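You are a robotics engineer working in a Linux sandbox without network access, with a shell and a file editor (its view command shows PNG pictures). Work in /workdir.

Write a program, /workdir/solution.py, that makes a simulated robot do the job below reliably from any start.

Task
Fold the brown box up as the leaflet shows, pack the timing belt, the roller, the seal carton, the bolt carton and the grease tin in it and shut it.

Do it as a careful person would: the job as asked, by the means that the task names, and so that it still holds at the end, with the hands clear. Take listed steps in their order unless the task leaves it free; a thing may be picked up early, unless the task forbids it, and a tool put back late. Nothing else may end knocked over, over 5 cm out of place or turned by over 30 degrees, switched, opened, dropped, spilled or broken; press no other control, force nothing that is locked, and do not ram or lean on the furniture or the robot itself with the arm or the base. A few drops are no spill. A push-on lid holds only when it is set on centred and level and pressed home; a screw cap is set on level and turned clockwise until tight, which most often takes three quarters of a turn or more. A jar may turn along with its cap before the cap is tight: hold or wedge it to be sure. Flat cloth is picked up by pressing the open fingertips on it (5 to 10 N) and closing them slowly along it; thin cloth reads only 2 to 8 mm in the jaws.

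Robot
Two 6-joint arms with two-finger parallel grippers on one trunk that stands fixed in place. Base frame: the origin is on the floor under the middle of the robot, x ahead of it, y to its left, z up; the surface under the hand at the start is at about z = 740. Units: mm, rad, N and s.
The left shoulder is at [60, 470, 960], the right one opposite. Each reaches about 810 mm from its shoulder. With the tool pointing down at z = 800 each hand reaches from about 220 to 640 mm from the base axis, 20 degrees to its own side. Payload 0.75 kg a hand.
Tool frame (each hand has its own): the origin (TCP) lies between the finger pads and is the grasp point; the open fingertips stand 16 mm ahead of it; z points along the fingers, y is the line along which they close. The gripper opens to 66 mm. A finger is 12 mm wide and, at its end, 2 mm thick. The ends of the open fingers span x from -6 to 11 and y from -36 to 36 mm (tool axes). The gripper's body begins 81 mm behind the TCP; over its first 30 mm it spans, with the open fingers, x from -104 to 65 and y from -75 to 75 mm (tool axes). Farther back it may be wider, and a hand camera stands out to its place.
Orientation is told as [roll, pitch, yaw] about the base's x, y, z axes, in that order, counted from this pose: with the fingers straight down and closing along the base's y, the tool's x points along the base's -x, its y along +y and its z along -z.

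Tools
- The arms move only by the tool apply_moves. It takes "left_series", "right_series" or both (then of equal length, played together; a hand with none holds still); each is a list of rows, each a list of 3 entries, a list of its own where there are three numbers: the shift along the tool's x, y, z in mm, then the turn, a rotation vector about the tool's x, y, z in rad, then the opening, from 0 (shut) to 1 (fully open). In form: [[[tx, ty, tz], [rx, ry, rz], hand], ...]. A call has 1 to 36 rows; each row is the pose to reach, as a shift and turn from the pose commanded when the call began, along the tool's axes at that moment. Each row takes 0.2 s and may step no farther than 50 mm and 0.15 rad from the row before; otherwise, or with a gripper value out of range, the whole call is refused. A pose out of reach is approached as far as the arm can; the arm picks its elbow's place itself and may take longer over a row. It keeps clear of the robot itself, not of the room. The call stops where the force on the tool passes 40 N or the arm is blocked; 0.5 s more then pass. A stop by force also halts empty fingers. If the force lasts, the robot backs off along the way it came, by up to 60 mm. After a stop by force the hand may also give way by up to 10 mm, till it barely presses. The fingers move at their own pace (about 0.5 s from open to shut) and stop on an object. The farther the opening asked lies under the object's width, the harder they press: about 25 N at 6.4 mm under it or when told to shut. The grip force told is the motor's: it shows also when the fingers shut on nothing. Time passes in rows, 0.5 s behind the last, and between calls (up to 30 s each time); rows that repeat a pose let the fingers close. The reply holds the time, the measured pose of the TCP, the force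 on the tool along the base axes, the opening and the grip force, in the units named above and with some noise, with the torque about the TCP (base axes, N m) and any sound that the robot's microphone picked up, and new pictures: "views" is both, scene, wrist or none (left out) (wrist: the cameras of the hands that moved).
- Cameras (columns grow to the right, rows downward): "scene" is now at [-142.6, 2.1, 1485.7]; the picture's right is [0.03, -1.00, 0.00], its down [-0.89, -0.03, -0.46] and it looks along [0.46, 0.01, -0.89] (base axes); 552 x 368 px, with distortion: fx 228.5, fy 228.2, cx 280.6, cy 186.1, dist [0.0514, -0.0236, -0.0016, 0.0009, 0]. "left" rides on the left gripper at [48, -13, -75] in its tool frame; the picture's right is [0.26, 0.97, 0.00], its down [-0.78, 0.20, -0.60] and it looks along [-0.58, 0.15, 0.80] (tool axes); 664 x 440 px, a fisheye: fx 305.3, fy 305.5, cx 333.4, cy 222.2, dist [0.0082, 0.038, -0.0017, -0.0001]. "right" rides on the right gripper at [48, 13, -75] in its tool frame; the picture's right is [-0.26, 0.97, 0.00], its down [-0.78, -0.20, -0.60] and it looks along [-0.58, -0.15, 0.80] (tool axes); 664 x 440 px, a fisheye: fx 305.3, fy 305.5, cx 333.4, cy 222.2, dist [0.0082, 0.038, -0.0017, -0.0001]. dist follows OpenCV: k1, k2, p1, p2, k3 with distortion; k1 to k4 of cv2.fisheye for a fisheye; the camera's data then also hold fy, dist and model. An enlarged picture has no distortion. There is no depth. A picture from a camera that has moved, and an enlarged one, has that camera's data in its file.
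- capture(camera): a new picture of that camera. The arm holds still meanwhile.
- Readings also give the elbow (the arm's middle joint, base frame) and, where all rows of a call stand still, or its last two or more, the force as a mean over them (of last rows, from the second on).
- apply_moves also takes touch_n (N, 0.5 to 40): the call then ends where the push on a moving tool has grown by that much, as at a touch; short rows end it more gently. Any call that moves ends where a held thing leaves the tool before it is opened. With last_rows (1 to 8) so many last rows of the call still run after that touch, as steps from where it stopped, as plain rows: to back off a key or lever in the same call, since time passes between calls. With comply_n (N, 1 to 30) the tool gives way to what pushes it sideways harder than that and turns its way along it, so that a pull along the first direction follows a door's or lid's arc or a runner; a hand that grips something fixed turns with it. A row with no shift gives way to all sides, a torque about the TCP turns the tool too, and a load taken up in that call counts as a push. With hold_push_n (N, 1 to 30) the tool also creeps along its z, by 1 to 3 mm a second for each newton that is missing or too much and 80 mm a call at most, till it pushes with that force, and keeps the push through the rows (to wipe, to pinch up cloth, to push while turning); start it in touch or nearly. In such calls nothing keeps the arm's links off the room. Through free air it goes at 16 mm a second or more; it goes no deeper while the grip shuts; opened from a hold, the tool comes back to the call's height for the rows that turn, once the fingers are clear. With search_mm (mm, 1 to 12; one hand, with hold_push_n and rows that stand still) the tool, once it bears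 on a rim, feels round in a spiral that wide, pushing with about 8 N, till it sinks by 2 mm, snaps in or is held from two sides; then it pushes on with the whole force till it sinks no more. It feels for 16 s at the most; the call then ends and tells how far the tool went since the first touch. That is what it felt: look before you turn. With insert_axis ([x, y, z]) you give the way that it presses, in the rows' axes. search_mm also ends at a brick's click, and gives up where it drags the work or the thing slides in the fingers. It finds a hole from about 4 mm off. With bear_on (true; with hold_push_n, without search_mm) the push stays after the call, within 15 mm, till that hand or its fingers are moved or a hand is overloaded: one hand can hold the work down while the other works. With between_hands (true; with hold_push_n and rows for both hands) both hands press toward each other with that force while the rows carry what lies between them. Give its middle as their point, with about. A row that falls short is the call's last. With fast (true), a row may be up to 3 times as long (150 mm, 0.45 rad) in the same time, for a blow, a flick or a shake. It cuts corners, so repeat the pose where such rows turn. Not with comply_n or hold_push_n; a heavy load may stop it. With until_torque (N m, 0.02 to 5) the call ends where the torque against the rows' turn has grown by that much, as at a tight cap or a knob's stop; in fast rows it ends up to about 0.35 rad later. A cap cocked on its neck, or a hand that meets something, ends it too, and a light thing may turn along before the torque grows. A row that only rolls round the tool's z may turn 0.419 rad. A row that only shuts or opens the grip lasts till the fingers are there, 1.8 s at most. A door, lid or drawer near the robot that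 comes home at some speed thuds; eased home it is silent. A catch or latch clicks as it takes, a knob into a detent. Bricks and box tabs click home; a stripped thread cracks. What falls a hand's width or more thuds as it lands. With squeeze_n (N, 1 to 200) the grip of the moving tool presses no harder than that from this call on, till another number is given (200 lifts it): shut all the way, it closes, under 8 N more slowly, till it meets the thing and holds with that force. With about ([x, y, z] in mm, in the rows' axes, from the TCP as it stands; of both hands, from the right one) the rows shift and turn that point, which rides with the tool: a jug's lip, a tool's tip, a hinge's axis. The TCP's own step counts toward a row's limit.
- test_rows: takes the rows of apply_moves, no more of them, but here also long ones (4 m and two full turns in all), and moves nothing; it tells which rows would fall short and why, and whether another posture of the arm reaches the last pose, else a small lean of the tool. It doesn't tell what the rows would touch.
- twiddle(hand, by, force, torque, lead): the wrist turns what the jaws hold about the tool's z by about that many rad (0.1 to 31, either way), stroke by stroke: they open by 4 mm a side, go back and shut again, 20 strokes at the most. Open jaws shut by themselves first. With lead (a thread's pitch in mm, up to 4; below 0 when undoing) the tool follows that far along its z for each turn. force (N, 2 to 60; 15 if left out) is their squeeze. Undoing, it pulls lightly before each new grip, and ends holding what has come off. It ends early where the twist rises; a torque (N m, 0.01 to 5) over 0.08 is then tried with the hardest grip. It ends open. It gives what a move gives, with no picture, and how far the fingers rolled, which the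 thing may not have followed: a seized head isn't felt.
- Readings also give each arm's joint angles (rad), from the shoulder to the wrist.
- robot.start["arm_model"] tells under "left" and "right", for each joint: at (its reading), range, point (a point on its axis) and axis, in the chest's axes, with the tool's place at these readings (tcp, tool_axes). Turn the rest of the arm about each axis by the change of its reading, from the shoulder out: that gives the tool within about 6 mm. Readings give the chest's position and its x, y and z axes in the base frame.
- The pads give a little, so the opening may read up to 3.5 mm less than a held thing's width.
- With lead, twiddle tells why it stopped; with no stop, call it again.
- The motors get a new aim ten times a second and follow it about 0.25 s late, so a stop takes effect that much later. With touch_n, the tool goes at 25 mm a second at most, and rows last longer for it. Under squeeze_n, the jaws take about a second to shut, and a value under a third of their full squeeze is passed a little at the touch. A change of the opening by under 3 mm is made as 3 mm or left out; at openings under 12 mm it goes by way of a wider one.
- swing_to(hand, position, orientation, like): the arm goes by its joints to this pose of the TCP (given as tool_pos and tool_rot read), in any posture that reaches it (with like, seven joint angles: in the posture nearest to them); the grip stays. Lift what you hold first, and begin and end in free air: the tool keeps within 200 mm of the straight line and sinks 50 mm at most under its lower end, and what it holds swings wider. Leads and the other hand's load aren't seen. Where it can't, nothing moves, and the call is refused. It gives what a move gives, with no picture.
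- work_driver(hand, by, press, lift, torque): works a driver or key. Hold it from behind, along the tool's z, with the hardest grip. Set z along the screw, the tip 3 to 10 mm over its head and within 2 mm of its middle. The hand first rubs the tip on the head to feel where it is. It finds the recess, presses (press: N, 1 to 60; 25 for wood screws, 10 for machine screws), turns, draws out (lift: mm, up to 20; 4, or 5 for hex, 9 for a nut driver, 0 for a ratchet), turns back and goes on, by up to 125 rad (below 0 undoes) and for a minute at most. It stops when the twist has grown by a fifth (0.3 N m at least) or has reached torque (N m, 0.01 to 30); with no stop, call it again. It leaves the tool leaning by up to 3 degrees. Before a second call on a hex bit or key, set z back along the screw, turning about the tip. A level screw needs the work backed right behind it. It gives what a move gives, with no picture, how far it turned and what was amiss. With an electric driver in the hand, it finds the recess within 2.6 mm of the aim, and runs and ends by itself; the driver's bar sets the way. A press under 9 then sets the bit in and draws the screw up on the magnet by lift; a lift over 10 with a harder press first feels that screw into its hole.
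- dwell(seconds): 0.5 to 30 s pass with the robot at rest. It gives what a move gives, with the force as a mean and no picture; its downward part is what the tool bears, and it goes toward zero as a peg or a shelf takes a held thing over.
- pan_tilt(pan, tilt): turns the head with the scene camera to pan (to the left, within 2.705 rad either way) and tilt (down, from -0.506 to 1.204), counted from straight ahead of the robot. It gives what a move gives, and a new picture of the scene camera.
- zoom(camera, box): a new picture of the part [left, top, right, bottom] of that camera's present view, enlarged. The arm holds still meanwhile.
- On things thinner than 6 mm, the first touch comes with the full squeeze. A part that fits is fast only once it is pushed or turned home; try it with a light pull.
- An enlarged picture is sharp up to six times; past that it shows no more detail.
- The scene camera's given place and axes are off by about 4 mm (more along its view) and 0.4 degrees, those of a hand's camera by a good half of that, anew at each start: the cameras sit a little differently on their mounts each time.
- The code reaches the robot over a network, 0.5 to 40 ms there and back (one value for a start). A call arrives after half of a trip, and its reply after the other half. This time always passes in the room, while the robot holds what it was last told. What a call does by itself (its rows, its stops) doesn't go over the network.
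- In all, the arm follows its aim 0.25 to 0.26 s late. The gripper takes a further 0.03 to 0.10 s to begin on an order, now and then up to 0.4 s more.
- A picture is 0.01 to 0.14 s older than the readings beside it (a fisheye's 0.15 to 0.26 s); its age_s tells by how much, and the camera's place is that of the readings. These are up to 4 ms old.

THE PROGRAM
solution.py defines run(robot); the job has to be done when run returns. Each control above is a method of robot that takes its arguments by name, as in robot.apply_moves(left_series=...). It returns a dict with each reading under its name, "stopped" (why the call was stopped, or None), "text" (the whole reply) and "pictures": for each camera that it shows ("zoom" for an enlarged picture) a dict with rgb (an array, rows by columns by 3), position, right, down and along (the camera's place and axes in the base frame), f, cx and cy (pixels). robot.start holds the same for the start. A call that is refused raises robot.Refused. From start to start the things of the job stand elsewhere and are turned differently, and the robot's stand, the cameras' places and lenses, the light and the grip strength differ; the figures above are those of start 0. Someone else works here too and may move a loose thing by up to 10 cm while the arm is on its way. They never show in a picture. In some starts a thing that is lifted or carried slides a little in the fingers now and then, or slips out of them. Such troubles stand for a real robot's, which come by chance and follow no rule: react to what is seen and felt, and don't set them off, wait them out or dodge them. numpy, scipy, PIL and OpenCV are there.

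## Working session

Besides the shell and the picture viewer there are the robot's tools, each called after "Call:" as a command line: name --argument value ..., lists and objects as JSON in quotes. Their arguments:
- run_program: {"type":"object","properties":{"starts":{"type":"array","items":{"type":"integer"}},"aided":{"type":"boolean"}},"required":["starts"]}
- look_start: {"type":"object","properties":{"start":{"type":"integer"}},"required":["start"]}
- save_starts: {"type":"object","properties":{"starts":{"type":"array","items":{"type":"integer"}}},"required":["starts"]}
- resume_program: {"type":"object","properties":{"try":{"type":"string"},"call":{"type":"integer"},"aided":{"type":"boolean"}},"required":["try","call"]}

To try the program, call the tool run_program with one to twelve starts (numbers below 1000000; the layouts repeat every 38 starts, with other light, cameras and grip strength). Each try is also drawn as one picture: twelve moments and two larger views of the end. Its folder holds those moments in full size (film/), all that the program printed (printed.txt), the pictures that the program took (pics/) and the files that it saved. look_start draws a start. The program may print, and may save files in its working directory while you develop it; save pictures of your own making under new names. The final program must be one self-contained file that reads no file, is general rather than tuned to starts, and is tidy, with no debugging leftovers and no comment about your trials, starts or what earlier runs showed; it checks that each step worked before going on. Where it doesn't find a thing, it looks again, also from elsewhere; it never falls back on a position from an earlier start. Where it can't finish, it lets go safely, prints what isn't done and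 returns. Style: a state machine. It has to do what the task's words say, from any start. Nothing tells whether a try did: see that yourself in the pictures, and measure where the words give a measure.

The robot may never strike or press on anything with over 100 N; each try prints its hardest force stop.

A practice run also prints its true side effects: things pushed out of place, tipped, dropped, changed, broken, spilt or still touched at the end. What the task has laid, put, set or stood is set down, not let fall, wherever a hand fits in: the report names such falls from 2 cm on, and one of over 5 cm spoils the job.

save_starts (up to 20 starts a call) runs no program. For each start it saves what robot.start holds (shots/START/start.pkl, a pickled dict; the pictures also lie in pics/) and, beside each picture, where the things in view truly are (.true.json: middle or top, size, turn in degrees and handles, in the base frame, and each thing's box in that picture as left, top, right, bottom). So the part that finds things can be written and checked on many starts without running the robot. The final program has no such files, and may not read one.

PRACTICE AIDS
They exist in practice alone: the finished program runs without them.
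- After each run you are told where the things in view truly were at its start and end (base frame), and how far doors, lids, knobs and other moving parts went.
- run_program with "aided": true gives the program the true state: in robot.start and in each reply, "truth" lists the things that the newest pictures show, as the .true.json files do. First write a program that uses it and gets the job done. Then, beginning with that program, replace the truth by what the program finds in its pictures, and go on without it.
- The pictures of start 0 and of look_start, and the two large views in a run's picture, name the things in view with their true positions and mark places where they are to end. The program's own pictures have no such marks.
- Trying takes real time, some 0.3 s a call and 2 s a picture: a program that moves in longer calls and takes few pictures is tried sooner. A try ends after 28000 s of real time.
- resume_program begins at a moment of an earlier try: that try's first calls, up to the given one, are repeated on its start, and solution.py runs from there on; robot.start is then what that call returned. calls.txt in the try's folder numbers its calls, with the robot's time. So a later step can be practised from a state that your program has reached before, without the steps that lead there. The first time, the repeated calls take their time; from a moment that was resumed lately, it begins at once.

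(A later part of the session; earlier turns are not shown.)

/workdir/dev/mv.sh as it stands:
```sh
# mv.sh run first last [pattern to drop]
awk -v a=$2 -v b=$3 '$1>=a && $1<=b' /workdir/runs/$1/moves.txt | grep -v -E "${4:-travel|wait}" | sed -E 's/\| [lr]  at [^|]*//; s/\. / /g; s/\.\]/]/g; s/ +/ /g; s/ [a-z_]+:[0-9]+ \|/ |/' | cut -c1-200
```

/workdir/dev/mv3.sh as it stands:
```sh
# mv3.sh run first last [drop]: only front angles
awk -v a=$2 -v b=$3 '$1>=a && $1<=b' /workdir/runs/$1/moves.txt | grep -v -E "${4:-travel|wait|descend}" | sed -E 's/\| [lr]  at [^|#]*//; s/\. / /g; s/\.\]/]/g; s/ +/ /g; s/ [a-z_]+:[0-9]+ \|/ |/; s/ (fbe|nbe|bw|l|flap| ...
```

```bash
cd /workdir && for r in 100_start0 100_start12 100_start19 100_start5 104_start12 104_start14 104_start18 104_start2 104_start3 104_start6; do echo $r; sh dev/mv3.sh $r 300 700 | grep -E "squeeze_front|press_front" | grep -E "w [0-9]\.|w 1[01]\.|press" | sed -E 's/ (fs|ns|ffe|nfe)=[0-9]+//g' | head -9; grep -n -i "click" runs/$r/printed.txt | head -3 | cut -c1-120; done
```

```text
100_start0
476 squeeze_front:1392 | r* at [ 453 -145 13] err [ 1 -4.6 -5.9] push [ 0 -8 0] F [ 1 6 -6] w 8.4/0 g 21 # fw=90 wt=71 iw=109
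479 squeeze_front:1399 | r* at [ 453 -149 7] err [ 0.6 -0.9 7.8] push [ 0 0 -15] F [-7 -7 27] w 8.4/0 g 25 # fw=90 wt=80 iw=101
489 press_front:1414 | r* at [ 410 -152 50] err [-1 3.2 1.3] push [ 0 0 -4] F [-2 -1 12] w 66.0/66 g 0 # fw=90 wt=83 iw=96
490 press_front:1414 | r* at [ 410 -152 50] err [-1.1 3.2 1.1] push [ 0 0 -13] F [-0 1 18] w 65.8/66 g 0 # fw=90 wt=88 iw=91
491 press_front:1414 | r* at [ 410 -152 50] err [-1 2.5 0.4] push [ 0 0 -21] F [ 2 1 27] w 65.8/66 g 0 # fw=90 wt=91 iw=88
492 press_front:1414 | r* at [ 410 -152 50] err [-0.9 2.1 0.4] push [ 0 0 -27] F [ 2 3 34] w 65.8/66 g 0 # fw=89 wt=92 iw=88
493 press_front:1415 | r* at [ 410 -152 80] err [-0.8 2.3 -1.4] push [0 0 0] F [ 1 -0 -1] w 66.0/66 g 0 # fw=89 wt=92 iw=88
74:   NOTE[479] heard: click, click squeeze_front:1399 front:1902
100_start12
100_start19
519 squeeze_front:1392 | r* at [ 444 -146 8] err [ 3.7 -4.7 -0.6] push [0 0 0] F [3 1 0] w 8.2/0 g 23 # fw=90 wt=70 iw=110
522 squeeze_front:1399 | r* at [ 444 -149 7] err [ 0.4 -1.7 11.2] push [ 0 0 -15] F [-11 -10 34] w 8.2/0 g 31 # fw=90 wt=75 iw=105
525 squeeze_front:1399 | r* at [ 444 -149 7] err [ 2.5 -1.9 12 ] push [ 0 0 -15] F [-10 -10 37] w 8.6/0 g 32 # fw=90 wt=78 iw=102
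535 press_front:1414 | r* at [ 397 -151 49] err [1.6 0.7 3.6] push [ 0 0 -4] F [-2 -2 12] w 65.9/66 g 0 # fw=90 wt=79 iw=100
536 press_front:1414 | r* at [ 397 -151 49] err [1.6 0.7 3.4] push [ 0 0 -13] F [ 0 -1 18] w 65.9/66 g 0 # fw=90 wt=81 iw=98
537 press_front:1414 | r* at [ 397 -151 49] err [1.8 0.9 2.4] push [ 0 0 -21] F [ 1 0 23] w 65.9/66 g 0 # fw=90 wt=87 iw=92
538 press_front:1414 | r* at [ 397 -151 49] err [1.8 0.8 2.2] push [ 0 0 -27] F [ 0 -0 28] w 65.9/66 g 0 # fw=90 wt=89 iw=90
539 press_front:1415 | r* at [ 397 -151 79] err [ 1.5 -0.4 0.3] push [0 0 0] F [ 0 -0 -2] w 65.9/66 g 0 # fw=89 wt=89 iw=90
84:   NOTE[526] heard: click, click squeeze_front:1400 front:1902
100_start5
662 squeeze_front:1392 | r* at [ 403 -148 13] err [ 1.3 -3.8 -1.7] push [-0 -8 0] F [ 3 10 -5] w 8.4/0 g 25 # fw=90 wt=70 iw=110
665 squeeze_front:1399 | r* at [ 403 -151 7] err [ 0.2 -0.8 14.3] push [ 0 0 -15] F [-2 -1 4] w 8.4/0 g 31 # fw=90 wt=80 iw=101
682 squeeze_front:1392 | r* at [ 403 -150 8] err [ 3.7 -3.8 -0.8] push [0 0 0] F [5 1 0] w 8.2/0 g 31 # fw=90 wt=81 iw=100
692 press_front:1414 | r* at [ 356 -153 50] err [0.5 0.1 2.7] push [ 0 0 -4] F [-2 -2 14] w 65.9/66 g 0 # fw=90 wt=81 iw=98
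693 press_front:1414 | r* at [ 356 -153 50] err [ 0.1 -0.2 1.7] push [ 0 0 -13] F [-1 -2 18] w 65.7/66 g 0 # fw=90 wt=89 iw=90
694 press_front:1414 | r* at [ 356 -153 50] err [ 0.3 -0.7 1.4] push [ 0 0 -21] F [ 1 -1 23] w 65.9/66 g 0 # fw=89 wt=92 iw=88
695 press_front:1414 | r* at [ 356 -153 50] err [ 0.4 -0.7 1.3] push [ 0 0 -27] F [ 1 1 31] w 65.9/66 g 0 # fw=89 wt=92 iw=88
696 press_front:1415 | r* at [ 356 -153 80] err [0.4 0 0.7] push [0 0 0] F [ 1 -0 -3] w 65.9/66 g 0 # fw=89 wt=92 iw=88
106:   NOTE[665] heard: click, click squeeze_front:1399 front:1902
104_start12
423 squeeze_front:1409 | r* at [ 445 -147 7] err [ 1.6 -1.4 3.5] push [ 0 0 -15] F [-2 -3 21] w 8.8/0 g 20 # fw=90 wt=80 iw=100
433 press_front:1424 | r* at [ 400 -148 49] err [-0.7 1.6 3.4] push [ 0 0 -4] F [-2 -1 10] w 66.0/66 g 0 # fw=90 wt=80 iw=99
434 press_front:1424 | r* at [ 400 -148 49] err [-1 2.1 2.4] push [ 0 0 -13] F [-0 1 19] w 66.0/66 g 0 # fw=90 wt=89 iw=90
435 press_front:1424 | r* at [ 400 -148 49] err [-1 2 2.2] push [ 0 0 -21] F [ 0 0 24] w 66.0/66 g 0 # fw=90 wt=91 iw=88
436 press_front:1424 | r* at [ 400 -148 49] err [-0.9 1.8 2.1] push [ 0 0 -27] F [ 0 2 33] w 66.0/66 g 0 # fw=89 wt=91 iw=88
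437 press_front:1425 | r* at [ 400 -148 79] err [0.7 0.9 0.2] push [0 0 0] F [ 0 0 -2] w 66.0/66 g 0 # fw=89 wt=91 iw=88
57:   NOTE[423] heard: click, click squeeze_front:1409 front:1925
104_start14
440 squeeze_front:1402 | r* at [ 445 -147 13] err [-0 -4.5 -2.1] push [-0 -8 0] F [ 1 10 -7] w 8.4/0 g 31 # fw=90 wt=70 iw=110
443 squeeze_front:1409 | r* at [ 445 -150 7] err [-2.3 -1.2 10.6] push [ 0 0 -15] F [-10 -7 30] w 8.4/0 g 31 # fw=90 wt=79 iw=101
453 press_front:1424 | r* at [ 398 -149 51] err [-1.2 0.4 2.4] push [ 0 0 -4] F [-1 0 14] w 66.0/66 g 0 # fw=90 wt=81 iw=98
454 press_front:1424 | r* at [ 398 -149 51] err [-1.2 0.3 1.4] push [ 0 0 -13] F [ 0 2 18] w 66.0/66 g 0 # fw=90 wt=87 iw=92
455 press_front:1424 | r* at [ 398 -149 51] err [-1.3 0.3 0.9] push [ 0 0 -21] F [-0 -0 25] w 65.7/66 g 0 # fw=90 wt=90 iw=89
456 press_front:1424 | r* at [ 398 -149 51] err [-1 0.1 0.8] push [ 0 0 -27] F [ 1 2 34] w 65.7/66 g 0 # fw=90 wt=91 iw=88
457 press_front:1425 | r* at [ 398 -149 81] err [-1.5 -2.4 -1.5] push [0 0 0] F [ 0 0 -3] w 66.0/66 g 0 # fw=89 wt=92 iw=87
63:   NOTE[444] heard: click, click squeeze_front:1410 front:1925
104_start18
603 squeeze_front:1409 | r* at [ 408 -150 7] err [-0.7 -1 17.6] push [ 0 0 -15] F [ 0 -1 4] w 8.4/0 g 33 # fw=90 wt=80 iw=100
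620 squeeze_front:1402 | r* at [ 406 -147 8] err [ 3.1 -4.5 -1.7] push [0 0 0] F [6 1 1] w 8.2/0 g 33 # fw=90 wt=81 iw=100
630 press_front:1424 | r* at [ 360 -152 50] err [ 0.6 -1.2 2.6] push [ 0 0 -4] F [-1 -2 10] w 66.0/66 g 0 # fw=90 wt=81 iw=98
631 press_front:1424 | r* at [ 360 -152 50] err [ 0.2 -0.1 1.6] push [ 0 0 -13] F [-0 -1 18] w 65.8/66 g 0 # fw=90 wt=88 iw=91
632 press_front:1424 | r* at [ 360 -152 50] err [ 0.4 -0.3 1.3] push [ 0 0 -21] F [ 2 -0 22] w 65.9/66 g 0 # fw=90 wt=90 iw=89
633 press_front:1424 | r* at [ 360 -152 50] err [ 0.7 -1.1 1.2] push [ 0 0 -27] F [ 1 -0 31] w 65.8/66 g 0 # fw=90 wt=91 iw=88
634 press_front:1425 | r* at [ 360 -152 80] err [ 1.4 -0.8 0.9] push [0 0 0] F [-0 1 -2] w 66.0/66 g 0 # fw=89 wt=92 iw=88
108:   NOTE[603] heard: click, click squeeze_front:1409 front:1925
104_start2
402 squeeze_front:1402 | r* at [ 447 -143 13] err [-0.4 -4.3 -3 ] push [ 0 -8 0] F [ 1 8 -5] w 8.7/0 g 12 # fw=90 wt=71 iw=109
405 squeeze_front:1409 | r* at [ 448 -146 7] err [-1.4 -0.8 9.1] push [ 0 0 -15] F [-10 -8 31] w 8.4/0 g 24 # fw=90 wt=80 iw=100
415 press_front:1424 | r* at [ 401 -147 51] err [ 0.5 -0.8 0.7] push [ 0 0 -4] F [-0 -2 12] w 65.9/66 g 0 # fw=90 wt=80 iw=98
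416 press_front:1424 | r* at [ 401 -147 51] err [ 0.3 -0.7 0.1] push [ 0 0 -13] F [-0 -0 17] w 65.9/66 g 0 # fw=90 wt=88 iw=92
417 press_front:1424 | r* at [ 401 -147 51] err [ 0.3 -0.4 -0.3] push [ 0 0 -21] F [ 2 2 24] w 65.7/66 g 0 # fw=90 wt=90 iw=89
418 press_front:1424 | r* at [ 401 -147 51] err [ 0.3 -1.2 -0.4] push [ 0 0 -27] F [ 1 -1 28] w 65.7/66 g 0 # fw=89 wt=91 iw=88
419 press_front:1425 | r* at [ 401 -147 81] err [ 2.4 0.4 -0.8] push [0 0 0] F [ 1 0 -3] w 65.9/66 g 0 # fw=89 wt=91 iw=88
60:   NOTE[405] heard: click, click squeeze_front:1409 front:1925
104_start3
423 squeeze_front:1402 | r* at [ 444 -140 13] err [-0.4 -5.9 -2.6] push [-0 -8 0] F [ 0 7 -3] w 8.6/0 g 20 # fw=90 wt=70 iw=110
426 squeeze_front:1409 | r* at [ 444 -143 7] err [ 1.4 -2.3 12.6] push [ 0 0 -15] F [-10 -10 33] w 8.5/0 g 23 # fw=90 wt=80 iw=100
436 press_front:1424 | r* at [ 399 -145 50] err [-0 0.8 3.1] push [ 0 0 -4] F [-0 -1 13] w 66.0/66 g 1 # fw=90 wt=83 iw=96
437 press_front:1424 | r* at [ 399 -145 50] err [-0.4 0.9 2.5] push [ 0 0 -13] F [-2 -1 18] w 65.4/66 g 0 # fw=90 wt=88 iw=91
438 press_front:1424 | r* at [ 399 -145 50] err [-0.3 0.9 2.3] push [ 0 0 -21] F [ 0 0 27] w 65.4/66 g 0 # fw=90 wt=90 iw=89
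439 press_front:1424 | r* at [ 399 -145 50] err [-0.3 0.8 2.3] push [ 0 0 -27] F [-1 -2 31] w 65.4/66 g 0 # fw=90 wt=90 iw=89
440 press_front:1425 | r* at [ 399 -145 80] err [-0.4 -0.2 -0.4] push [0 0 0] F [ 1 0 -2] w 65.5/66 g 0 # fw=89 wt=91 iw=88
63:   NOTE[426] heard: click, click squeeze_front:1409 front:1925
104_start6
456 squeeze_front:1402 | r* at [ 449 -145 13] err [-2.5 -4.3 -4.9] push [ 0 -8 0] F [-1 7 -7] w 8.4/0 g 16 # fw=90 wt=71 iw=109
459 squeeze_front:1409 | r* at [ 449 -148 7] err [-2.3 -0.4 8.3] push [ 0 0 -15] F [-9 -8 30] w 8.8/0 g 22 # fw=90 wt=80 iw=100
469 press_front:1424 | r* at [ 404 -151 50] err [-2 1.8 3.1] push [ 0 0 -4] F [-3 -2 10] w 66.0/66 g 0 # fw=90 wt=80 iw=99
470 press_front:1424 | r* at [ 404 -151 50] err [-1.6 2.1 2.1] push [ 0 0 -13] F [-1 -1 18] w 66.0/66 g 0 # fw=90 wt=89 iw=90
471 press_front:1424 | r* at [ 404 -151 50] err [-1.7 2.5 2 ] push [ 0 0 -21] F [-2 -1 24] w 66.0/66 g 0 # fw=90 wt=89 iw=90
472 press_front:1424 | r* at [ 404 -151 50] err [-1.4 3 1.9] push [ 0 0 -27] F [-2 -1 29] w 66.0/66 g 0 # fw=90 wt=90 iw=90
473 press_front:1425 | r* at [ 404 -151 80] err [ 0.5 -0.8 -1 ] push [0 0 0] F [-0 -1 -3] w 66.0/66 g 0 # fw=89 wt=90 iw=89
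67:   NOTE[459] heard: click, click squeeze_front:1409 front:1925
```

```bash
cd /workdir && grep -n "^== \|Failed" runs/104_start4/printed.txt | sed -n 9,26p | cut -c1-200; sh dev/mv3.sh 104_start4 440 530 | grep -v sweep | sed -E 's/ (fs|ns|ffe|nfe)=[0-9]+//g' | cut -c1-210
```

```text
50:== bend the inner wall @call 359 t=670
57:== lock the front wall @call 399 t=759
66:Failed to lock the front wall: the front wall sprang open.
67:== lock the front wall @call 476 t=888
80:Failed to lock the front wall: the front wall sprang open.
81:== lock the front wall @call 570 t=1069
92:Failed to lock the front wall: the front wall sprang open.
93:== lock the front wall @call 631 t=1187
101:Failed to lock the front wall: a move was stopped: stopped in row 4 (right hand): the arm was blocked; the commanded pose is now the measured one.
102:== lock the front wall @call 675 t=1259
109:Failed to lock the front wall: the inner wall did not come down.
110:== lock the front wall @call 709 t=1321
120:Failed to lock the front wall: the inner wall did not come down.
121:== lock the front wall @call 767 t=1428
131:Failed to lock the front wall: the inner wall did not come down.
443 approach:1114 roll_front:1377 | r* at [ 444 -255 11] err [-0.2 2.9 1 ] push [0 0 0] F [-2 -0 2] w 0.0/0 g 16 # wt=7 iw=17
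444 roll_front:1378 | r* at [ 445 -243 11] err [ 0.4 -0.7 -0 ] push [0 0 0] F [-3 -3 2] w 0.0/0 g 16 # wt=7 iw=18
445 roll_front:1380 | r* at [ 445 -236 33] err [0 4.2 1.2] push [0 3 1] F [ 2 -2 -2] w 0.0/0 g 16 # fw=7 wt=14 iw=26
446 roll_front:1380 | r* at [ 445 -216 59] err [-1.2 4 -1.7] push [0 4 1] F [ 1 -2 -4] w 0.0/0 g 16 # fw=19 wt=19 iw=33
447 roll_front:1380 | r* at [ 447 -199 74] err [-1.1 4.1 0.6] push [0 3 0] F [ 1 -2 -3] w 19.9/20 g 0 # fw=41 wt=19 iw=33
448 roll_front:1380 | r* at [ 447 -187 71] err [0.1 4 2.4] push [ 0 3 -1] F [-3 -3 4] w 50.0/50 g 0 # fw=51 wt=21 iw=38
449 roll_front:1380 | r* at [ 447 -174 63] err [-1 1.4 -0.3] push [ 0 3 -2] F [-3 -4 1] w 66.0/66 g 0 # fw=33 wt=11 iw=21
450 roll_front:1380 | r* at [ 447 -158 58] err [ 1.3 -4 -2.6] push [ 0 2 -2] F [-4 -7 3] w 66.0/66 g 0 # fw=39 wt=10 iw=20
451 roll_front:1380 | r* at [ 446 -143 47] err [ 5.9 -11.2 -4.3] push [ 0 1 -4] F [-2 -5 1] w 66.0/66 g 0 # fw=39 wt=10 iw=19
452 roll_front:1380 | r* at [ 446 -139 36] err [ 3.2 -12.6 -7.2] push [-0 -2 -5] F [-3 -4 1] w 58.1/58 g 1 # fw=42 wt=10 iw=19
453 roll_front:1380 | r* at [ 446 -137 27] err [ 7.2 -18.1 -6.8] push [-0 -3 -4] F [-5 -5 2] w 45.1/44 g 2 # fw=46 wt=10 iw=19
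454 roll_front:1380 | r* at [ 446 -137 15] err [ 10.3 -16.9 -2.3] push [-0 -2 -2] F [-3 -8 3] w 28.0/27 g 3 # fw=58 wt=11 iw=19
455 roll_front:1380 | r* at [ 446 -139 12] err [10.7 -6.3 4 ] push [0 3 0] F [-1 -8 5] w 7.3/5 g 9 # fw=83 wt=2 iw=8
456 squeeze_front:1399 | r* at [ 447 -135 8] err [ 2.5 -2.3 5.6] push [0 0 0] F [-7 -8 13] w 41.6/40 g 3 # fw=72 wt=8 iw=14
457 squeeze_front:1402 | r* at [ 447 -140 8] err [ 5.9 -3.3 8.1] push [0 0 0] F [-1 -2 8] w 5.2/0 g 22 # fw=89 wt=-7 iw=2
459 squeeze_front:1408 | r* at [ 447 -143 22] err [ 1.4 -5.2 -4.9] push [0 0 0] F [ 2 0 -4] w 16.1/16 g 1 # fw=75 iw=11
460 squeeze_front:1409 | r* at [ 447 -143 7] err [ 0.3 -0.7 8.5] push [ 0 0 -15] F [-7 -7 29] w 5.2/0 g 21 # fw=90 iw=11
461 squeeze_front:1410 | r* at [ 447 -143 7] err [0.7 1.8 5.3] push [0 0 0] F [-4 -3 13] w 17.1/16 g 4 # fw=82 wt=6 iw=26
462 squeeze_front:1408 | r* at [ 447 -143 22] err [ 0.1 -3 -5.1] push [0 0 0] F [ 3 2 -5] w 15.7/16 g 0 # fw=78 wt=3 iw=16
463 squeeze_front:1409 | r* at [ 447 -143 7] err [ 0.7 -0.2 8.2] push [ 0 0 -15] F [-7 -6 29] w 4.9/0 g 22 # fw=90 iw=12
464 squeeze_front:1410 | r* at [ 447 -143 7] err [1 1.7 4.9] push [0 0 0] F [-7 -5 10] w 17.5/16 g 2 # fw=81 wt=6 iw=26
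465 squeeze_front:1408 | r* at [ 447 -143 22] err [-0.4 -3.9 -5.5] push [0 0 0] F [ 0 -1 -4] w 16.8/16 g 1 # fw=77 wt=3 iw=16
466 squeeze_front:1409 | r* at [ 447 -143 7] err [-0.6 -0.5 8.2] push [ 0 0 -15] F [-8 -6 29] w 4.9/0 g 22 # fw=90 iw=12
467 squeeze_front:1410 | r* at [ 447 -143 7] err [-0 1.4 5.3] push [0 0 0] F [-5 -4 17] w 15.0/16 g 6 # fw=83 wt=3 iw=26
468 lift_off:1119 squeeze_front:1411 | r* at [ 447 -142 80] err [-0.2 -1.1 -3.8] push [0 0 0] F [ 1 -0 -3] w 30.1/30 g 0 # fw=76 wt=3 iw=15
472 withdraw:1137 | r* at [ 398 -168 108] err [-6.7 3.4 -8.5] push [0 0 0] F [ 1 1 -10] w 66.0/66 g 0 # fw=70 wt=-2 iw=7
473 withdraw:1137 | l* at [408 61 90] err [ 1.4 -0.6 -1.2] push [0 0 0] F [ 4 -2 -3] w 19.2/19 g 0 # fw=56 iw=10
479 approach:1114 drag:1179 | r* at [416 -64 14] err [0.2 1.8 1.5] push [0 0 0] F [2 1 2] w 66.0/66 g 0 # fw=50 iw=11
481 approach:1114 drag:1179 | l* at [476 189 14] err [ 0.6 -2 0.3] push [0 0 0] F [-0 -1 1] w 66.0/66 g 0 # fw=50
482 drag:1180 bring:1843 | l* at [476 189 4] err [-3.3 0.6 -3 ] push [ 0 0 -15] F [-3 1 19] w 65.5/66 g 0 | r* at [416 -64 4] err [-1.9 -0.1 -0.4] push [ 0 0 -15] F [-1 -2 20] w 64.8/66 g 0 
483 drag:1190 bring:1843 | l* at [399 175 4] err [-7.9 -4.3 -1.9] push [-11 -2 -15] F [ 6 1 10] w 65.5/66 g 0 | r* at [399 -85 4] err [ 3.5 -2.4 -0.1] push [ -0 -2 -15] F [4 6 9] w 65.5/66 g
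484 drag:1196 bring:1843 | l* at [391 171 72] err [-0.2 -0 -0.5] push [0 0 0] F [-0 0 -3] w 66.0/66 g 0 | r* at [403 -87 74] err [ 0.2 -0.4 -1.5] push [0 0 0] F [ 1 1 -3] w 66.0/66 g 0 # fw=
489 approach:1114 drag:1179 | r* at [402 -83 14] err [-0.2 3.5 0.6] push [0 0 0] F [0 0 1] w 66.0/66 g 0 # fw=48 iw=11
491 approach:1114 drag:1179 | l* at [419 177 14] err [-0.5 -1.7 1 ] push [0 0 0] F [ 1 -0 1] w 66.0/66 g 0 # fw=48
492 drag:1180 bring:1843 | l* at [419 177 4] err [-3.6 0.8 -2.5] push [ 0 0 -15] F [-3 4 20] w 65.1/66 g 0 | r* at [402 -83 4] err [-2.3 0.4 -0.5] push [ 0 0 -15] F [-2 -3 19] w 65.1/66 g 0 
493 drag:1190 bring:1843 | l* at [399 175 4] err [-5.3 -1.2 -1.9] push [-12 -1 -15] F [9 0 9] w 65.5/66 g 0 | r* at [399 -85 4] err [-0.7 -0.4 0.1] push [ 2 -1 -15] F [ 1 4 10] w 65.8/66 g 0
494 drag:1196 bring:1843 | l* at [394 174 72] err [-0 0.7 -0.5] push [0 0 0] F [-1 -0 -3] w 66.0/66 g 0 | r* at [398 -85 74] err [ 0.7 1.5 -2.5] push [0 0 0] F [ 1 0 -2] w 66.0/66 g 0 # fw=4
499 approach:1114 hold:1144 | l* at [402 -15 17] err [-0.3 -1.1 -0.8] push [0 0 0] F [-3 3 2] w 8.0/8 g 0 # fw=48
500 bear:538 hold:1145 | l* at [402 -15 7] err [-0.8 -0.7 -1.6] push [ 0 0 -16] F [-3 6 18] w 8.0/8 g 0 # fw=48
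501 bear:540 hold:1145 | l* at [402 -15 7] err [-0.6 -0.7 -1.9] push [ 0 0 -22] F [-4 5 26] w 8.0/8 g 0 # fw=48
```

```bash
cd /workdir && cat dev/mv2.sh; for r in 100_start0 100_start19 100_start5 104_start12 104_start14 104_start18 104_start2 104_start3 104_start6; do echo $r; grep -E "swing_lid" runs/$r/moves.txt | grep -v travel | sed -E 's/\|.*#/#/; s/ (fw|wt|iw|ffe|nfe)=[0-9-]+//g' | cut -c1-150 | head -4; done
```

```text
# mv2.sh run first last [drop]: keeps both arms, only lid angles
awk -v a=$2 -v b=$3 '$1>=a && $1<=b' /workdir/runs/$1/moves.txt | grep -v -E "${4:-travel|wait|descend}" | sed -E 's/\. / /g; s/\.\]/]/g; s/ +/ /g; s/ [a-z_]+:[0-9]+ \|/ |/; s/ w [0-9.]+\/[0-9]+ g [0-9]+//g; s/ (fw|wt|iw|ffe|fbe|nbe|nfe|fs|ns|fwg|nw)=[0-9]+//g' | cut -c1-210
100_start0
849 swing_lid:1463 raise_lid:1966 # l=18 flap=47 fwg=90 ns=90 nw=89
850 wait:511 swing_lid:1464 raise_lid:1966 # l=18 flap=47 fwg=90 ns=90 nw=89
859 swing_lid:1463 shut:1979 # bw=90 l=68 flap=47 fs=90 fbe=90 fwg=90 ns=90 nbe=90 nw=89
860 wait:511 swing_lid:1464 shut:1979 # bw=90 l=69 flap=47 fs=90 fbe=90 fwg=90 ns=90 nbe=90 nw=89
100_start19
914 swing_lid:1463 raise_lid:1966 # l=38 flap=55 fwg=88 ns=91 nw=89
915 wait:511 swing_lid:1464 raise_lid:1966 # l=38 flap=55 fwg=88 ns=91 nw=89
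924 swing_lid:1463 shut:1979 # bw=87 l=77 flap=55 fs=91 fbe=89 fwg=89 ns=90 nbe=90 nw=89
925 wait:511 swing_lid:1464 shut:1979 # bw=86 l=79 flap=55 fs=91 fbe=89 fwg=89 ns=90 nbe=90 nw=89
100_start5
1088 swing_lid:1463 raise_lid:1966 # l=13 flap=53 fwg=90 ns=90 nbe=90 nw=90
1089 wait:511 swing_lid:1464 raise_lid:1966 # l=13 flap=53 fwg=90 ns=90 nbe=90 nw=90
1098 swing_lid:1463 shut:1979 # bw=90 l=69 flap=52 fs=90 fbe=90 fwg=90 ns=90 nbe=90 nw=90
1099 wait:511 swing_lid:1464 shut:1979 # bw=90 l=70 flap=52 fs=90 fbe=90 fwg=90 ns=90 nbe=90 nw=90
104_start12
857 swing_lid:1473 raise_lid:1989 # l=35 flap=52 fwg=92 ns=90 nw=89
858 wait:511 swing_lid:1474 raise_lid:1989 # l=34 flap=52 fwg=92 ns=90 nw=89
867 swing_lid:1473 shut:2002 # bw=90 l=71 flap=52 fs=90 fbe=90 fwg=92 ns=90 nbe=90 nw=89
868 wait:511 swing_lid:1474 shut:2002 # bw=90 l=72 flap=52 fs=90 fbe=90 fwg=92 ns=90 nbe=90 nw=89
104_start14
982 swing_lid:1473 raise_lid:1989 # l=11 flap=54 fwg=86 ns=90 nw=90
983 wait:511 swing_lid:1474 raise_lid:1989 # l=11 flap=54 fwg=86 ns=90 nw=90
992 swing_lid:1473 shut:2002 # bw=90 l=66 flap=54 fs=90 fbe=90 fwg=88 ns=90 nbe=90 nw=90
993 wait:511 swing_lid:1474 shut:2002 # bw=90 l=68 flap=54 fs=90 fbe=90 fwg=88 ns=90 nbe=90 nw=90
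104_start18
1076 swing_lid:1473 raise_lid:1989 # l=10 flap=44 fwg=83 ns=89 nw=89
1077 wait:511 swing_lid:1474 raise_lid:1989 # l=10 flap=44 fwg=83 ns=89 nw=89
1086 swing_lid:1473 shut:2002 # bw=91 l=42 flap=44 fs=89 fbe=94 fwg=80 nbe=93 nw=89
1087 wait:511 swing_lid:1474 shut:2002 # bw=91 l=42 flap=44 fs=89 fbe=94 fwg=78 nbe=93 nw=89
104_start2
759 swing_lid:1473 raise_lid:1989 # l=11 flap=53 fwg=89 ns=90 nw=89
760 wait:511 swing_lid:1474 raise_lid:1989 # l=12 flap=53 fwg=89 ns=90 nw=89
769 swing_lid:1473 shut:2002 # bw=90 l=66 flap=53 fs=90 fbe=90 fwg=89 ns=90 nbe=90 nw=89
770 wait:511 swing_lid:1474 shut:2002 # bw=90 l=67 flap=53 fs=90 fbe=90 fwg=89 ns=90 nbe=90 nw=89
104_start3
803 swing_lid:1473 raise_lid:1989 # l=27 flap=52 fwg=87 ns=89 nw=89
804 wait:511 swing_lid:1474 raise_lid:1989 # l=26 flap=52 fwg=87 ns=89 nw=89
813 swing_lid:1473 shut:2002 # bw=89 l=73 flap=52 fs=90 fbe=90 fwg=88 ns=89 nbe=90 nw=89
814 wait:511 swing_lid:1474 shut:2002 # bw=89 l=73 flap=52 fs=90 fbe=90 fwg=88 ns=89 nbe=90 nw=89
104_start6
916 swing_lid:1473 raise_lid:1989 # l=24 flap=54 fwg=92 ns=89 nw=89
917 wait:511 swing_lid:1474 raise_lid:1989 # l=22 flap=54 fwg=92 ns=89 nw=89
926 swing_lid:1473 shut:2002 # bw=89 l=72 flap=53 fs=89 fbe=90 fwg=92 ns=89 nbe=90 nw=89
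927 wait:511 swing_lid:1474 shut:2002 # bw=89 l=72 flap=53 fs=89 fbe=90 fwg=92 ns=89 nbe=90 nw=89
```

```bash
cd /workdir && for r in 104_start12 104_start14 104_start18 104_start2 104_start3 104_start6 100_start19 100_start5; do echo $r; grep -E "sweep:|pinch:" runs/$r/moves.txt | grep -E "l\*" | sed -E 's/\|.*#/#/; s/ (fw|wt|iw|ffe|nfe|fs|ns|fbe|nbe|bw|l)=[0-9-]+//g' | awk '{k=$0; sub(/^[0-9]+ /,"",k); print}' | grep -E "sweep:[0-9]+ raise_flap" | awk '{printf "%s ", $1; for(i=4;i<=NF;i++) if ($i ~ /^(fwg|nw)=/) printf "%s ", $i; printf "| "} END {print ""}' | cut -c1-1100; done
```

```text
104_start12
479 fwg=32 | 480 fwg=36 | 481 fwg=36 | 482 fwg=62 | 483 fwg=83 | 484 fwg=118 | 485 fwg=136 | 486 fwg=145 | 487 fwg=164 | 488 fwg=159 | 489 fwg=151 | 490 fwg=148 | 491 fwg=123 | 492 fwg=85 | 493 fwg=85 | 498 fwg=85 | 499 fwg=85 | 500 fwg=90 | 501 fwg=137 | 502 fwg=146 | 503 fwg=161 | 504 fwg=160 | 505 fwg=160 | 506 fwg=159 | 507 fwg=159 | 508 fwg=129 | 509 fwg=93 | 510 fwg=92 | 563 fwg=92 nw=28 | 564 fwg=92 nw=28 | 565 fwg=92 nw=29 | 566 fwg=92 nw=57 | 567 fwg=92 nw=94 | 568 fwg=92 nw=123 | 569 fwg=92 nw=144 | 570 fwg=92 nw=151 | 571 fwg=92 nw=154 | 572 fwg=92 nw=156 | 573 fwg=92 nw=156 | 574 fwg=92 nw=156 | 575 fwg=92 nw=128 | 576 fwg=92 nw=93 | 577 fwg=92 nw=90 | 619 fwg=92 nw=90 | 620 fwg=92 nw=90 | 621 fwg=92 nw=90 | 622 fwg=92 nw=90 | 623 fwg=92 nw=90 | 624 fwg=92 nw=90 | 625 fwg=92 nw=90 | 626 fwg=92 nw=90 | 627 fwg=92 nw=90 | 628 fwg=92 nw=90 | 629 fwg=92 nw=90 | 630 fwg=92 nw=90 | 631 fwg=92 nw=90 | 
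104_start14
508 fwg=24 | 509 fwg=25 | 510 fwg=30 | 511 fwg=52 | 512 fwg=78 | 513 fwg=118 | 514 fwg=135 | 515 fwg=149 | 516 fwg=159 | 517 fwg=156 | 518 fwg=153 | 519 fwg=152 | 520 fwg=122 | 521 fwg=87 | 522 fwg=87 | 714 fwg=87 nw=24 | 715 fwg=87 nw=24 | 716 fwg=87 nw=28 | 717 fwg=87 nw=57 | 718 fwg=87 nw=91 | 719 fwg=87 nw=125 | 720 fwg=87 nw=142 | 721 fwg=87 nw=152 | 722 fwg=87 nw=154 | 723 fwg=87 nw=155 | 724 fwg=87 nw=156 | 725 fwg=87 nw=156 | 726 fwg=87 nw=128 | 727 fwg=87 nw=96 | 728 fwg=87 nw=90 | 770 fwg=86 nw=90 | 771 fwg=86 nw=90 | 772 fwg=86 nw=90 | 773 fwg=86 nw=90 | 774 fwg=86 nw=90 | 775 fwg=86 nw=90 | 776 fwg=86 nw=90 | 777 fwg=86 nw=90 | 778 fwg=86 nw=90 | 779 fwg=86 nw=90 | 780 fwg=86 nw=90 | 781 fwg=86 nw=90 | 782 fwg=86 nw=90 | 
104_start18
687 fwg=42 | 688 fwg=46 | 689 fwg=66 | 690 fwg=90 | 691 fwg=115 | 692 fwg=138 | 693 fwg=152 | 694 fwg=152 | 695 fwg=150 | 696 fwg=150 | 697 fwg=149 | 698 fwg=121 | 699 fwg=87 | 700 fwg=86 | 740 fwg=86 nw=24 | 741 fwg=86 nw=24 | 742 fwg=86 nw=25 | 743 fwg=86 nw=51 | 744 fwg=86 nw=95 | 745 fwg=86 nw=125 | 746 fwg=86 nw=143 | 747 fwg=86 nw=149 | 748 fwg=86 nw=152 | 749 fwg=86 nw=154 | 750 fwg=86 nw=155 | 751 fwg=86 nw=155 | 752 fwg=86 nw=122 | 753 fwg=86 nw=91 | 754 fwg=86 nw=89 | 786 fwg=86 nw=89 | 787 fwg=86 nw=89 | 788 fwg=86 nw=89 | 789 fwg=86 nw=89 | 790 fwg=86 nw=89 | 791 fwg=86 nw=89 | 792 fwg=86 nw=89 | 793 fwg=86 nw=89 | 794 fwg=86 nw=89 | 795 fwg=86 nw=89 | 796 fwg=86 nw=89 | 797 fwg=86 nw=89 | 798 fwg=86 nw=89 | 
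104_start2
460 fwg=31 | 461 fwg=36 | 462 fwg=59 | 463 fwg=88 | 464 fwg=132 | 465 fwg=140 | 466 fwg=163 | 467 fwg=159 | 468 fwg=158 | 469 fwg=157 | 470 fwg=155 | 471 fwg=126 | 472 fwg=91 | 473 fwg=89 | 525 fwg=89 nw=47 | 526 fwg=89 nw=47 | 527 fwg=89 nw=59 | 528 fwg=89 nw=92 | 529 fwg=89 nw=124 | 530 fwg=89 nw=145 | 531 fwg=89 nw=151 | 532 fwg=89 nw=153 | 533 fwg=89 nw=154 | 534 fwg=89 nw=155 | 535 fwg=89 nw=155 | 536 fwg=89 nw=124 | 537 fwg=89 nw=90 | 538 fwg=89 nw=90 | 570 fwg=89 nw=90 | 571 fwg=89 nw=90 | 572 fwg=89 nw=90 | 573 fwg=89 nw=90 | 574 fwg=89 nw=90 | 575 fwg=89 nw=90 | 576 fwg=89 nw=90 | 577 fwg=89 nw=90 | 578 fwg=89 nw=90 | 579 fwg=89 nw=90 | 580 fwg=89 nw=90 | 581 fwg=89 nw=90 | 582 fwg=89 nw=90 | 
104_start3
482 fwg=25 | 483 fwg=30 | 484 fwg=35 | 485 fwg=57 | 486 fwg=84 | 487 fwg=125 | 488 fwg=138 | 489 fwg=151 | 490 fwg=161 | 491 fwg=154 | 492 fwg=154 | 493 fwg=152 | 494 fwg=124 | 495 fwg=87 | 496 fwg=87 | 569 fwg=87 nw=32 | 570 fwg=87 nw=32 | 571 fwg=87 nw=56 | 572 fwg=87 nw=91 | 573 fwg=87 nw=125 | 574 fwg=87 nw=145 | 575 fwg=87 nw=152 | 576 fwg=87 nw=156 | 577 fwg=87 nw=156 | 578 fwg=87 nw=155 | 579 fwg=87 nw=154 | 580 fwg=87 nw=121 | 581 fwg=87 nw=89 | 582 fwg=87 nw=89 | 614 fwg=87 nw=89 | 615 fwg=87 nw=89 | 616 fwg=87 nw=89 | 617 fwg=87 nw=89 | 618 fwg=87 nw=89 | 619 fwg=87 nw=89 | 620 fwg=87 nw=89 | 621 fwg=87 nw=89 | 622 fwg=87 nw=89 | 623 fwg=87 nw=89 | 624 fwg=87 nw=89 | 625 fwg=87 nw=89 | 626 fwg=87 nw=89 | 
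104_start6
515 fwg=26 | 516 fwg=30 | 517 fwg=36 | 518 fwg=58 | 519 fwg=87 | 520 fwg=120 | 521 fwg=141 | 522 fwg=150 | 523 fwg=159 | 524 fwg=157 | 525 fwg=151 | 526 fwg=149 | 527 fwg=123 | 528 fwg=87 | 529 fwg=84 | 534 fwg=84 | 535 fwg=85 | 536 fwg=89 | 537 fwg=138 | 538 fwg=148 | 539 fwg=162 | 540 fwg=159 | 541 fwg=158 | 542 fwg=158 | 543 fwg=158 | 544 fwg=132 | 545 fwg=93 | 546 fwg=92 | 682 fwg=92 nw=34 | 683 fwg=92 nw=33 | 684 fwg=92 nw=58 | 685 fwg=92 nw=91 | 686 fwg=92 nw=127 | 687 fwg=92 nw=142 | 688 fwg=92 nw=150 | 689 fwg=92 nw=152 | 690 fwg=92 nw=156 | 691 fwg=92 nw=156 | 692 fwg=92 nw=156 | 693 fwg=92 nw=125 | 694 fwg=92 nw=91 | 695 fwg=92 nw=90 | 727 fwg=92 nw=90 | 728 fwg=92 nw=90 | 729 fwg=92 nw=90 | 730 fwg=92 nw=90 | 731 fwg=92 nw=90 | 732 fwg=92 nw=90 | 733 fwg=92 nw=90 | 734 fwg=92 nw=90 | 735 fwg=92 nw=90 | 736 fwg=92 nw=90 | 737 fwg=92 nw=90 | 738 fwg=92 nw=90 | 739 fwg=92 nw=90 | 
100_start19
582 fwg=34 | 583 fwg=37 | 584 fwg=41 | 585 fwg=65 | 586 fwg=93 | 587 fwg=125 | 588 fwg=140 | 589 fwg=144 | 590 fwg=151 | 591 fwg=155 | 592 fwg=155 | 593 fwg=154 | 594 fwg=129 | 595 fwg=89 | 596 fwg=89 | 652 fwg=88 nw=51 | 653 fwg=88 nw=54 | 654 fwg=88 nw=63 | 655 fwg=88 nw=96 | 656 fwg=88 nw=127 | 657 fwg=88 nw=145 | 658 fwg=88 nw=152 | 659 fwg=88 nw=155 | 660 fwg=88 nw=155 | 661 fwg=88 nw=155 | 662 fwg=88 nw=156 | 663 fwg=88 nw=130 | 664 fwg=88 nw=96 | 665 fwg=88 nw=90 | 708 fwg=88 nw=90 | 709 fwg=88 nw=90 | 710 fwg=88 nw=90 | 711 fwg=88 nw=90 | 712 fwg=88 nw=90 | 713 fwg=88 nw=90 | 714 fwg=88 nw=90 | 715 fwg=88 nw=90 | 716 fwg=88 nw=90 | 717 fwg=88 nw=90 | 718 fwg=88 nw=90 | 719 fwg=88 nw=90 | 
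100_start5
748 fwg=26 | 749 fwg=29 | 750 fwg=54 | 751 fwg=86 | 752 fwg=126 | 753 fwg=150 | 754 fwg=161 | 755 fwg=160 | 756 fwg=158 | 757 fwg=157 | 758 fwg=156 | 759 fwg=129 | 760 fwg=91 | 761 fwg=91 | 834 fwg=90 nw=21 | 835 fwg=90 nw=19 | 836 fwg=90 nw=23 | 837 fwg=90 nw=47 | 838 fwg=90 nw=88 | 839 fwg=90 nw=117 | 840 fwg=90 nw=140 | 841 fwg=90 nw=146 | 842 fwg=90 nw=154 | 843 fwg=90 nw=155 | 844 fwg=90 nw=150 | 845 fwg=90 nw=149 | 846 fwg=90 nw=115 | 847 fwg=90 nw=85 | 848 fwg=90 nw=85 | 853 fwg=90 nw=85 | 854 fwg=90 nw=85 | 855 fwg=90 nw=89 | 856 fwg=90 nw=136 | 857 fwg=90 nw=150 | 858 fwg=90 nw=158 | 859 fwg=90 nw=164 | 860 fwg=90 nw=164 | 861 fwg=90 nw=159 | 862 fwg=90 nw=158 | 863 fwg=90 nw=133 | 864 fwg=90 nw=98 | 865 fwg=90 nw=93 | 896 fwg=90 nw=93 | 897 fwg=90 nw=93 | 898 fwg=90 nw=93 | 899 fwg=90 nw=93 | 900 fwg=90 nw=93 | 901 fwg=90 nw=93 | 902 fwg=90 nw=93 | 903 fwg=90 nw=93 | 904 fwg=90 nw=93 | 905 fwg=90 nw=93 | 906 fwg=90 nw=93 | 907 fwg=90 nw=93 | 908 fwg=90 nw=93 | 
```

```bash
cd /workdir && grep -n "^== \|Failed" runs/104_start3/printed.txt | sed -n 10,18p | cut -c1-200; sh dev/mv.sh 104_start3 505 566 | sed -E 's/ (fs|ns|ffe|nfe|fw|wt|iw|fbe|nbe)=[0-9]+//g' | cut -c1-200
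```

```text
56:== lock the front wall @call 387 t=738
68:== raise the far wing @call 446 t=831
74:== raise the near wing @call 502 t=929
81:Failed to raise the near wing: a move was stopped: stopped in row 5 (left hand): the force on the tool passed its limit at 41 N (the readings are from after the stop); the commanded pose is now the
82:== raise the near wing @call 546 t=1032
87:== raise the flap @call 588 t=1105
92:== slide the box between the hands @call 632 t=1192
96:== pack the timing belt @call 646 t=1230
103:== pack the roller @call 668 t=1261
507 approach:1114 drag:1179 | r* at [410 -72 14] err [-0.5 1.4 2.3] push [0 0 0] F [1 1 1] w 66.0/66 g 0 #
509 approach:1114 drag:1179 | l* at [389 187 14] err [ 0.1 -2.6 1.6] push [0 0 0] F [ 1 -1 2] w 66.0/66 g 0 # fwg=87
510 drag:1180 bring:1843 | l* at [389 187 4] err [-3.1 -0.3 -1.6] push [ 0 0 -15] F [-3 3 18] w 65.2/66 g 0 | r* at [410 -72 4] err [-2.4 -1.1 0.3] push [ 0 0 -15] F [-2 -4 22] w 64.7/66 g 0 # w
511 drag:1190 bring:1843 | l* at [400 175 4] err [ 0.2 -0.7 -1.2] push [ 6 -6 -15] F [-8 7 12] w 65.2/66 g 0 | r* at [400 -85 4] err [ 0.3 -1.6 0.4] push [ -5 -6 -15] F [ 7 7 10] w 66.0/66 g 0 #
512 drag:1196 bring:1843 | l* at [400 174 73] err [ 0.7 -1.4 -0.5] push [0 0 0] F [ 0 0 -2] w 66.0/66 g 0 | r* at [400 -87 74] err [-0.1 -0.9 -1.8] push [0 0 0] F [ 0 -0 -3] w 66.0/66 g 0 #
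518 approach:1114 hold:1144 | r* at [402 105 17] err [-1.4 -0.2 -0.1] push [0 0 0] F [-4 -5 3] w 19.9/20 g 0 # fwg=87
519 bear:538 hold:1145 | r* at [402 105 7] err [-0.6 0.8 0.6] push [ 0 0 -14] F [-5 -8 20] w 19.9/20 g 0 # fwg=87
520 bear:540 hold:1145 | r* at [402 105 7] err [-0.5 1 0.7] push [ 0 0 -19] F [-2 -4 22] w 19.9/20 g 0 # fwg=87
525 approach:1114 pinch:1240 | l* at [286 213 13] err [ 1.8 -1.5 2.6] push [0 0 0] F [ 0 -0 1] w 58.0/58 g 0 
526 pinch:1242 raise_flap:1317 | l* at [286 213 4] err [-2.4 3 -3.9] push [ 0 0 -10] F [-0 -1 2] w 58.0/58 g 0 
527 pinch:1242 raise_flap:1317 | l* at [286 213 5] err [-1.5 2.6 -0.8] push [ 0 0 -10] F [-6 7 14] w 57.0/58 g 0 
528 pinch:1247 raise_flap:1317 | l* at [290 213 2] err [-3.1 1.3 -0.5] push [ 0 0 -10] F [-4 2 5] w 51.8/51 g 3 
529 pinch:1249 raise_flap:1317 | l* at [292 213 2] err [-6.4 1.3 -1.1] push [ 10 0 -20] F [-18 3 19] w 49.1/41 g 14 
530 pinch:1257 raise_flap:1317 | l* at [299 213 19] err [-3.2 2.3 -1.2] push [ 10 0 -20] F [-15 6 18] w 39.2/37 g 10 
531 pinch:1259 raise_flap:1317 | l* at [291 213 26] err [ 0.2 0.8 -0.8] push [ 0 0 -12] F [0 2 6] w 64.3/66 g 0 
532 pinch:1261 raise_flap:1317 | l* at [284 213 66] err [ 1.7 -2.4 2 ] push [0 0 0] F [ 1 0 -3] w 66.0/66 g 0 
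537 approach:1114 pinch:1240 | l* at [289 213 13] err [ 1.8 -2.7 2.6] push [0 0 0] F [ 0 -0 1] w 58.0/58 g 0 
538 pinch:1242 raise_flap:1317 | l* at [289 213 4] err [-2.4 2.5 -3.8] push [ 0 0 -10] F [-0 1 1] w 58.0/58 g 0 
539 pinch:1242 raise_flap:1317 | l* at [288 213 5] err [-2.1 2.4 -0.9] push [ 0 0 -10] F [-4 5 12] w 57.1/58 g 0 
540 pinch:1247 raise_flap:1317 | l* at [294 213 2] err [-7.6 0.8 0.2] push [ 0 0 -10] F [-10 6 20] w 48.5/47 g 4 
541 pinch:1249 raise_flap:1317 | l* at [296 213 2] err [-8.9 1 -0 ] push [ 12 0 -20] F [-3 2 9] w 50.0/37 g 0 # fwg=87 nw=20
542 withdraw:1137 | r* at [404 46 90] err [ 1 -1.5 -0.7] push [0 0 0] F [ 3 4 -2] w 31.9/32 g 0 # fwg=87 nw=20
543 withdraw:1137 | l* at [278 219 90] err [-2 -0.3 0.6] push [0 0 0] F [ 1 1 -2] w 56.4/56 g 0 # nw=20
550 approach:1114 hold:1144 | r* at [403 106 17] err [-1.8 0.7 2.5] push [0 0 0] F [-4 -5 1] w 20.4/20 g 0 # fwg=87 nw=20
551 bear:538 hold:1145 | r* at [403 106 7] err [-2 0.6 0.7] push [ 0 0 -14] F [-2 -6 18] w 20.4/20 g 0 # fwg=87 nw=20
552 bear:540 hold:1145 | r* at [403 106 7] err [-1.9 0.5 0.8] push [ 0 0 -21] F [-4 -6 24] w 20.4/20 g 0 # fwg=87 nw=20
557 approach:1114 pinch:1240 | l* at [287 214 13] err [-2.9 0.8 -0.5] push [0 0 0] F [1 0 0] w 58.0/58 g 0 
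558 pinch:1242 raise_flap:1317 | l* at [287 214 4] err [-6.1 4.6 -4.4] push [ 0 0 -10] F [-0 1 9] w 57.8/58 g 0 
559 pinch:1242 raise_flap:1317 | l* at [287 214 5] err [-5.3 4.3 -1.1] push [ 0 0 -10] F [-7 9 20] w 56.6/58 g 0 
560 pinch:1247 raise_flap:1317 | l* at [292 214 2] err [-8.1 2.8 -1.3] push [ 0 0 -10] F [-8 7 15] w 47.4/47 g 2 
561 pinch:1249 raise_flap:1317 | l* at [294 214 2] err [-9.8 3 -1.7] push [ 10 0 -20] F [-19 7 29] w 47.3/37 g 13 
562 pinch:1257 raise_flap:1317 | l* at [303 214 16] err [-7.9 3.8 0.1] push [ 10 0 -20] F [-16 5 23] w 33.8/29 g 12 
563 pinch:1259 raise_flap:1317 | l* at [291 214 26] err [-5.5 2.7 -0.8] push [ 0 0 -12] F [-0 3 11] w 63.8/66 g 0 
564 pinch:1261 raise_flap:1317 | l* at [285 214 66] err [-2 -1.4 -0.8] push [0 0 0] F [ 0 -1 -3] w 66.0/66 g 0 
```

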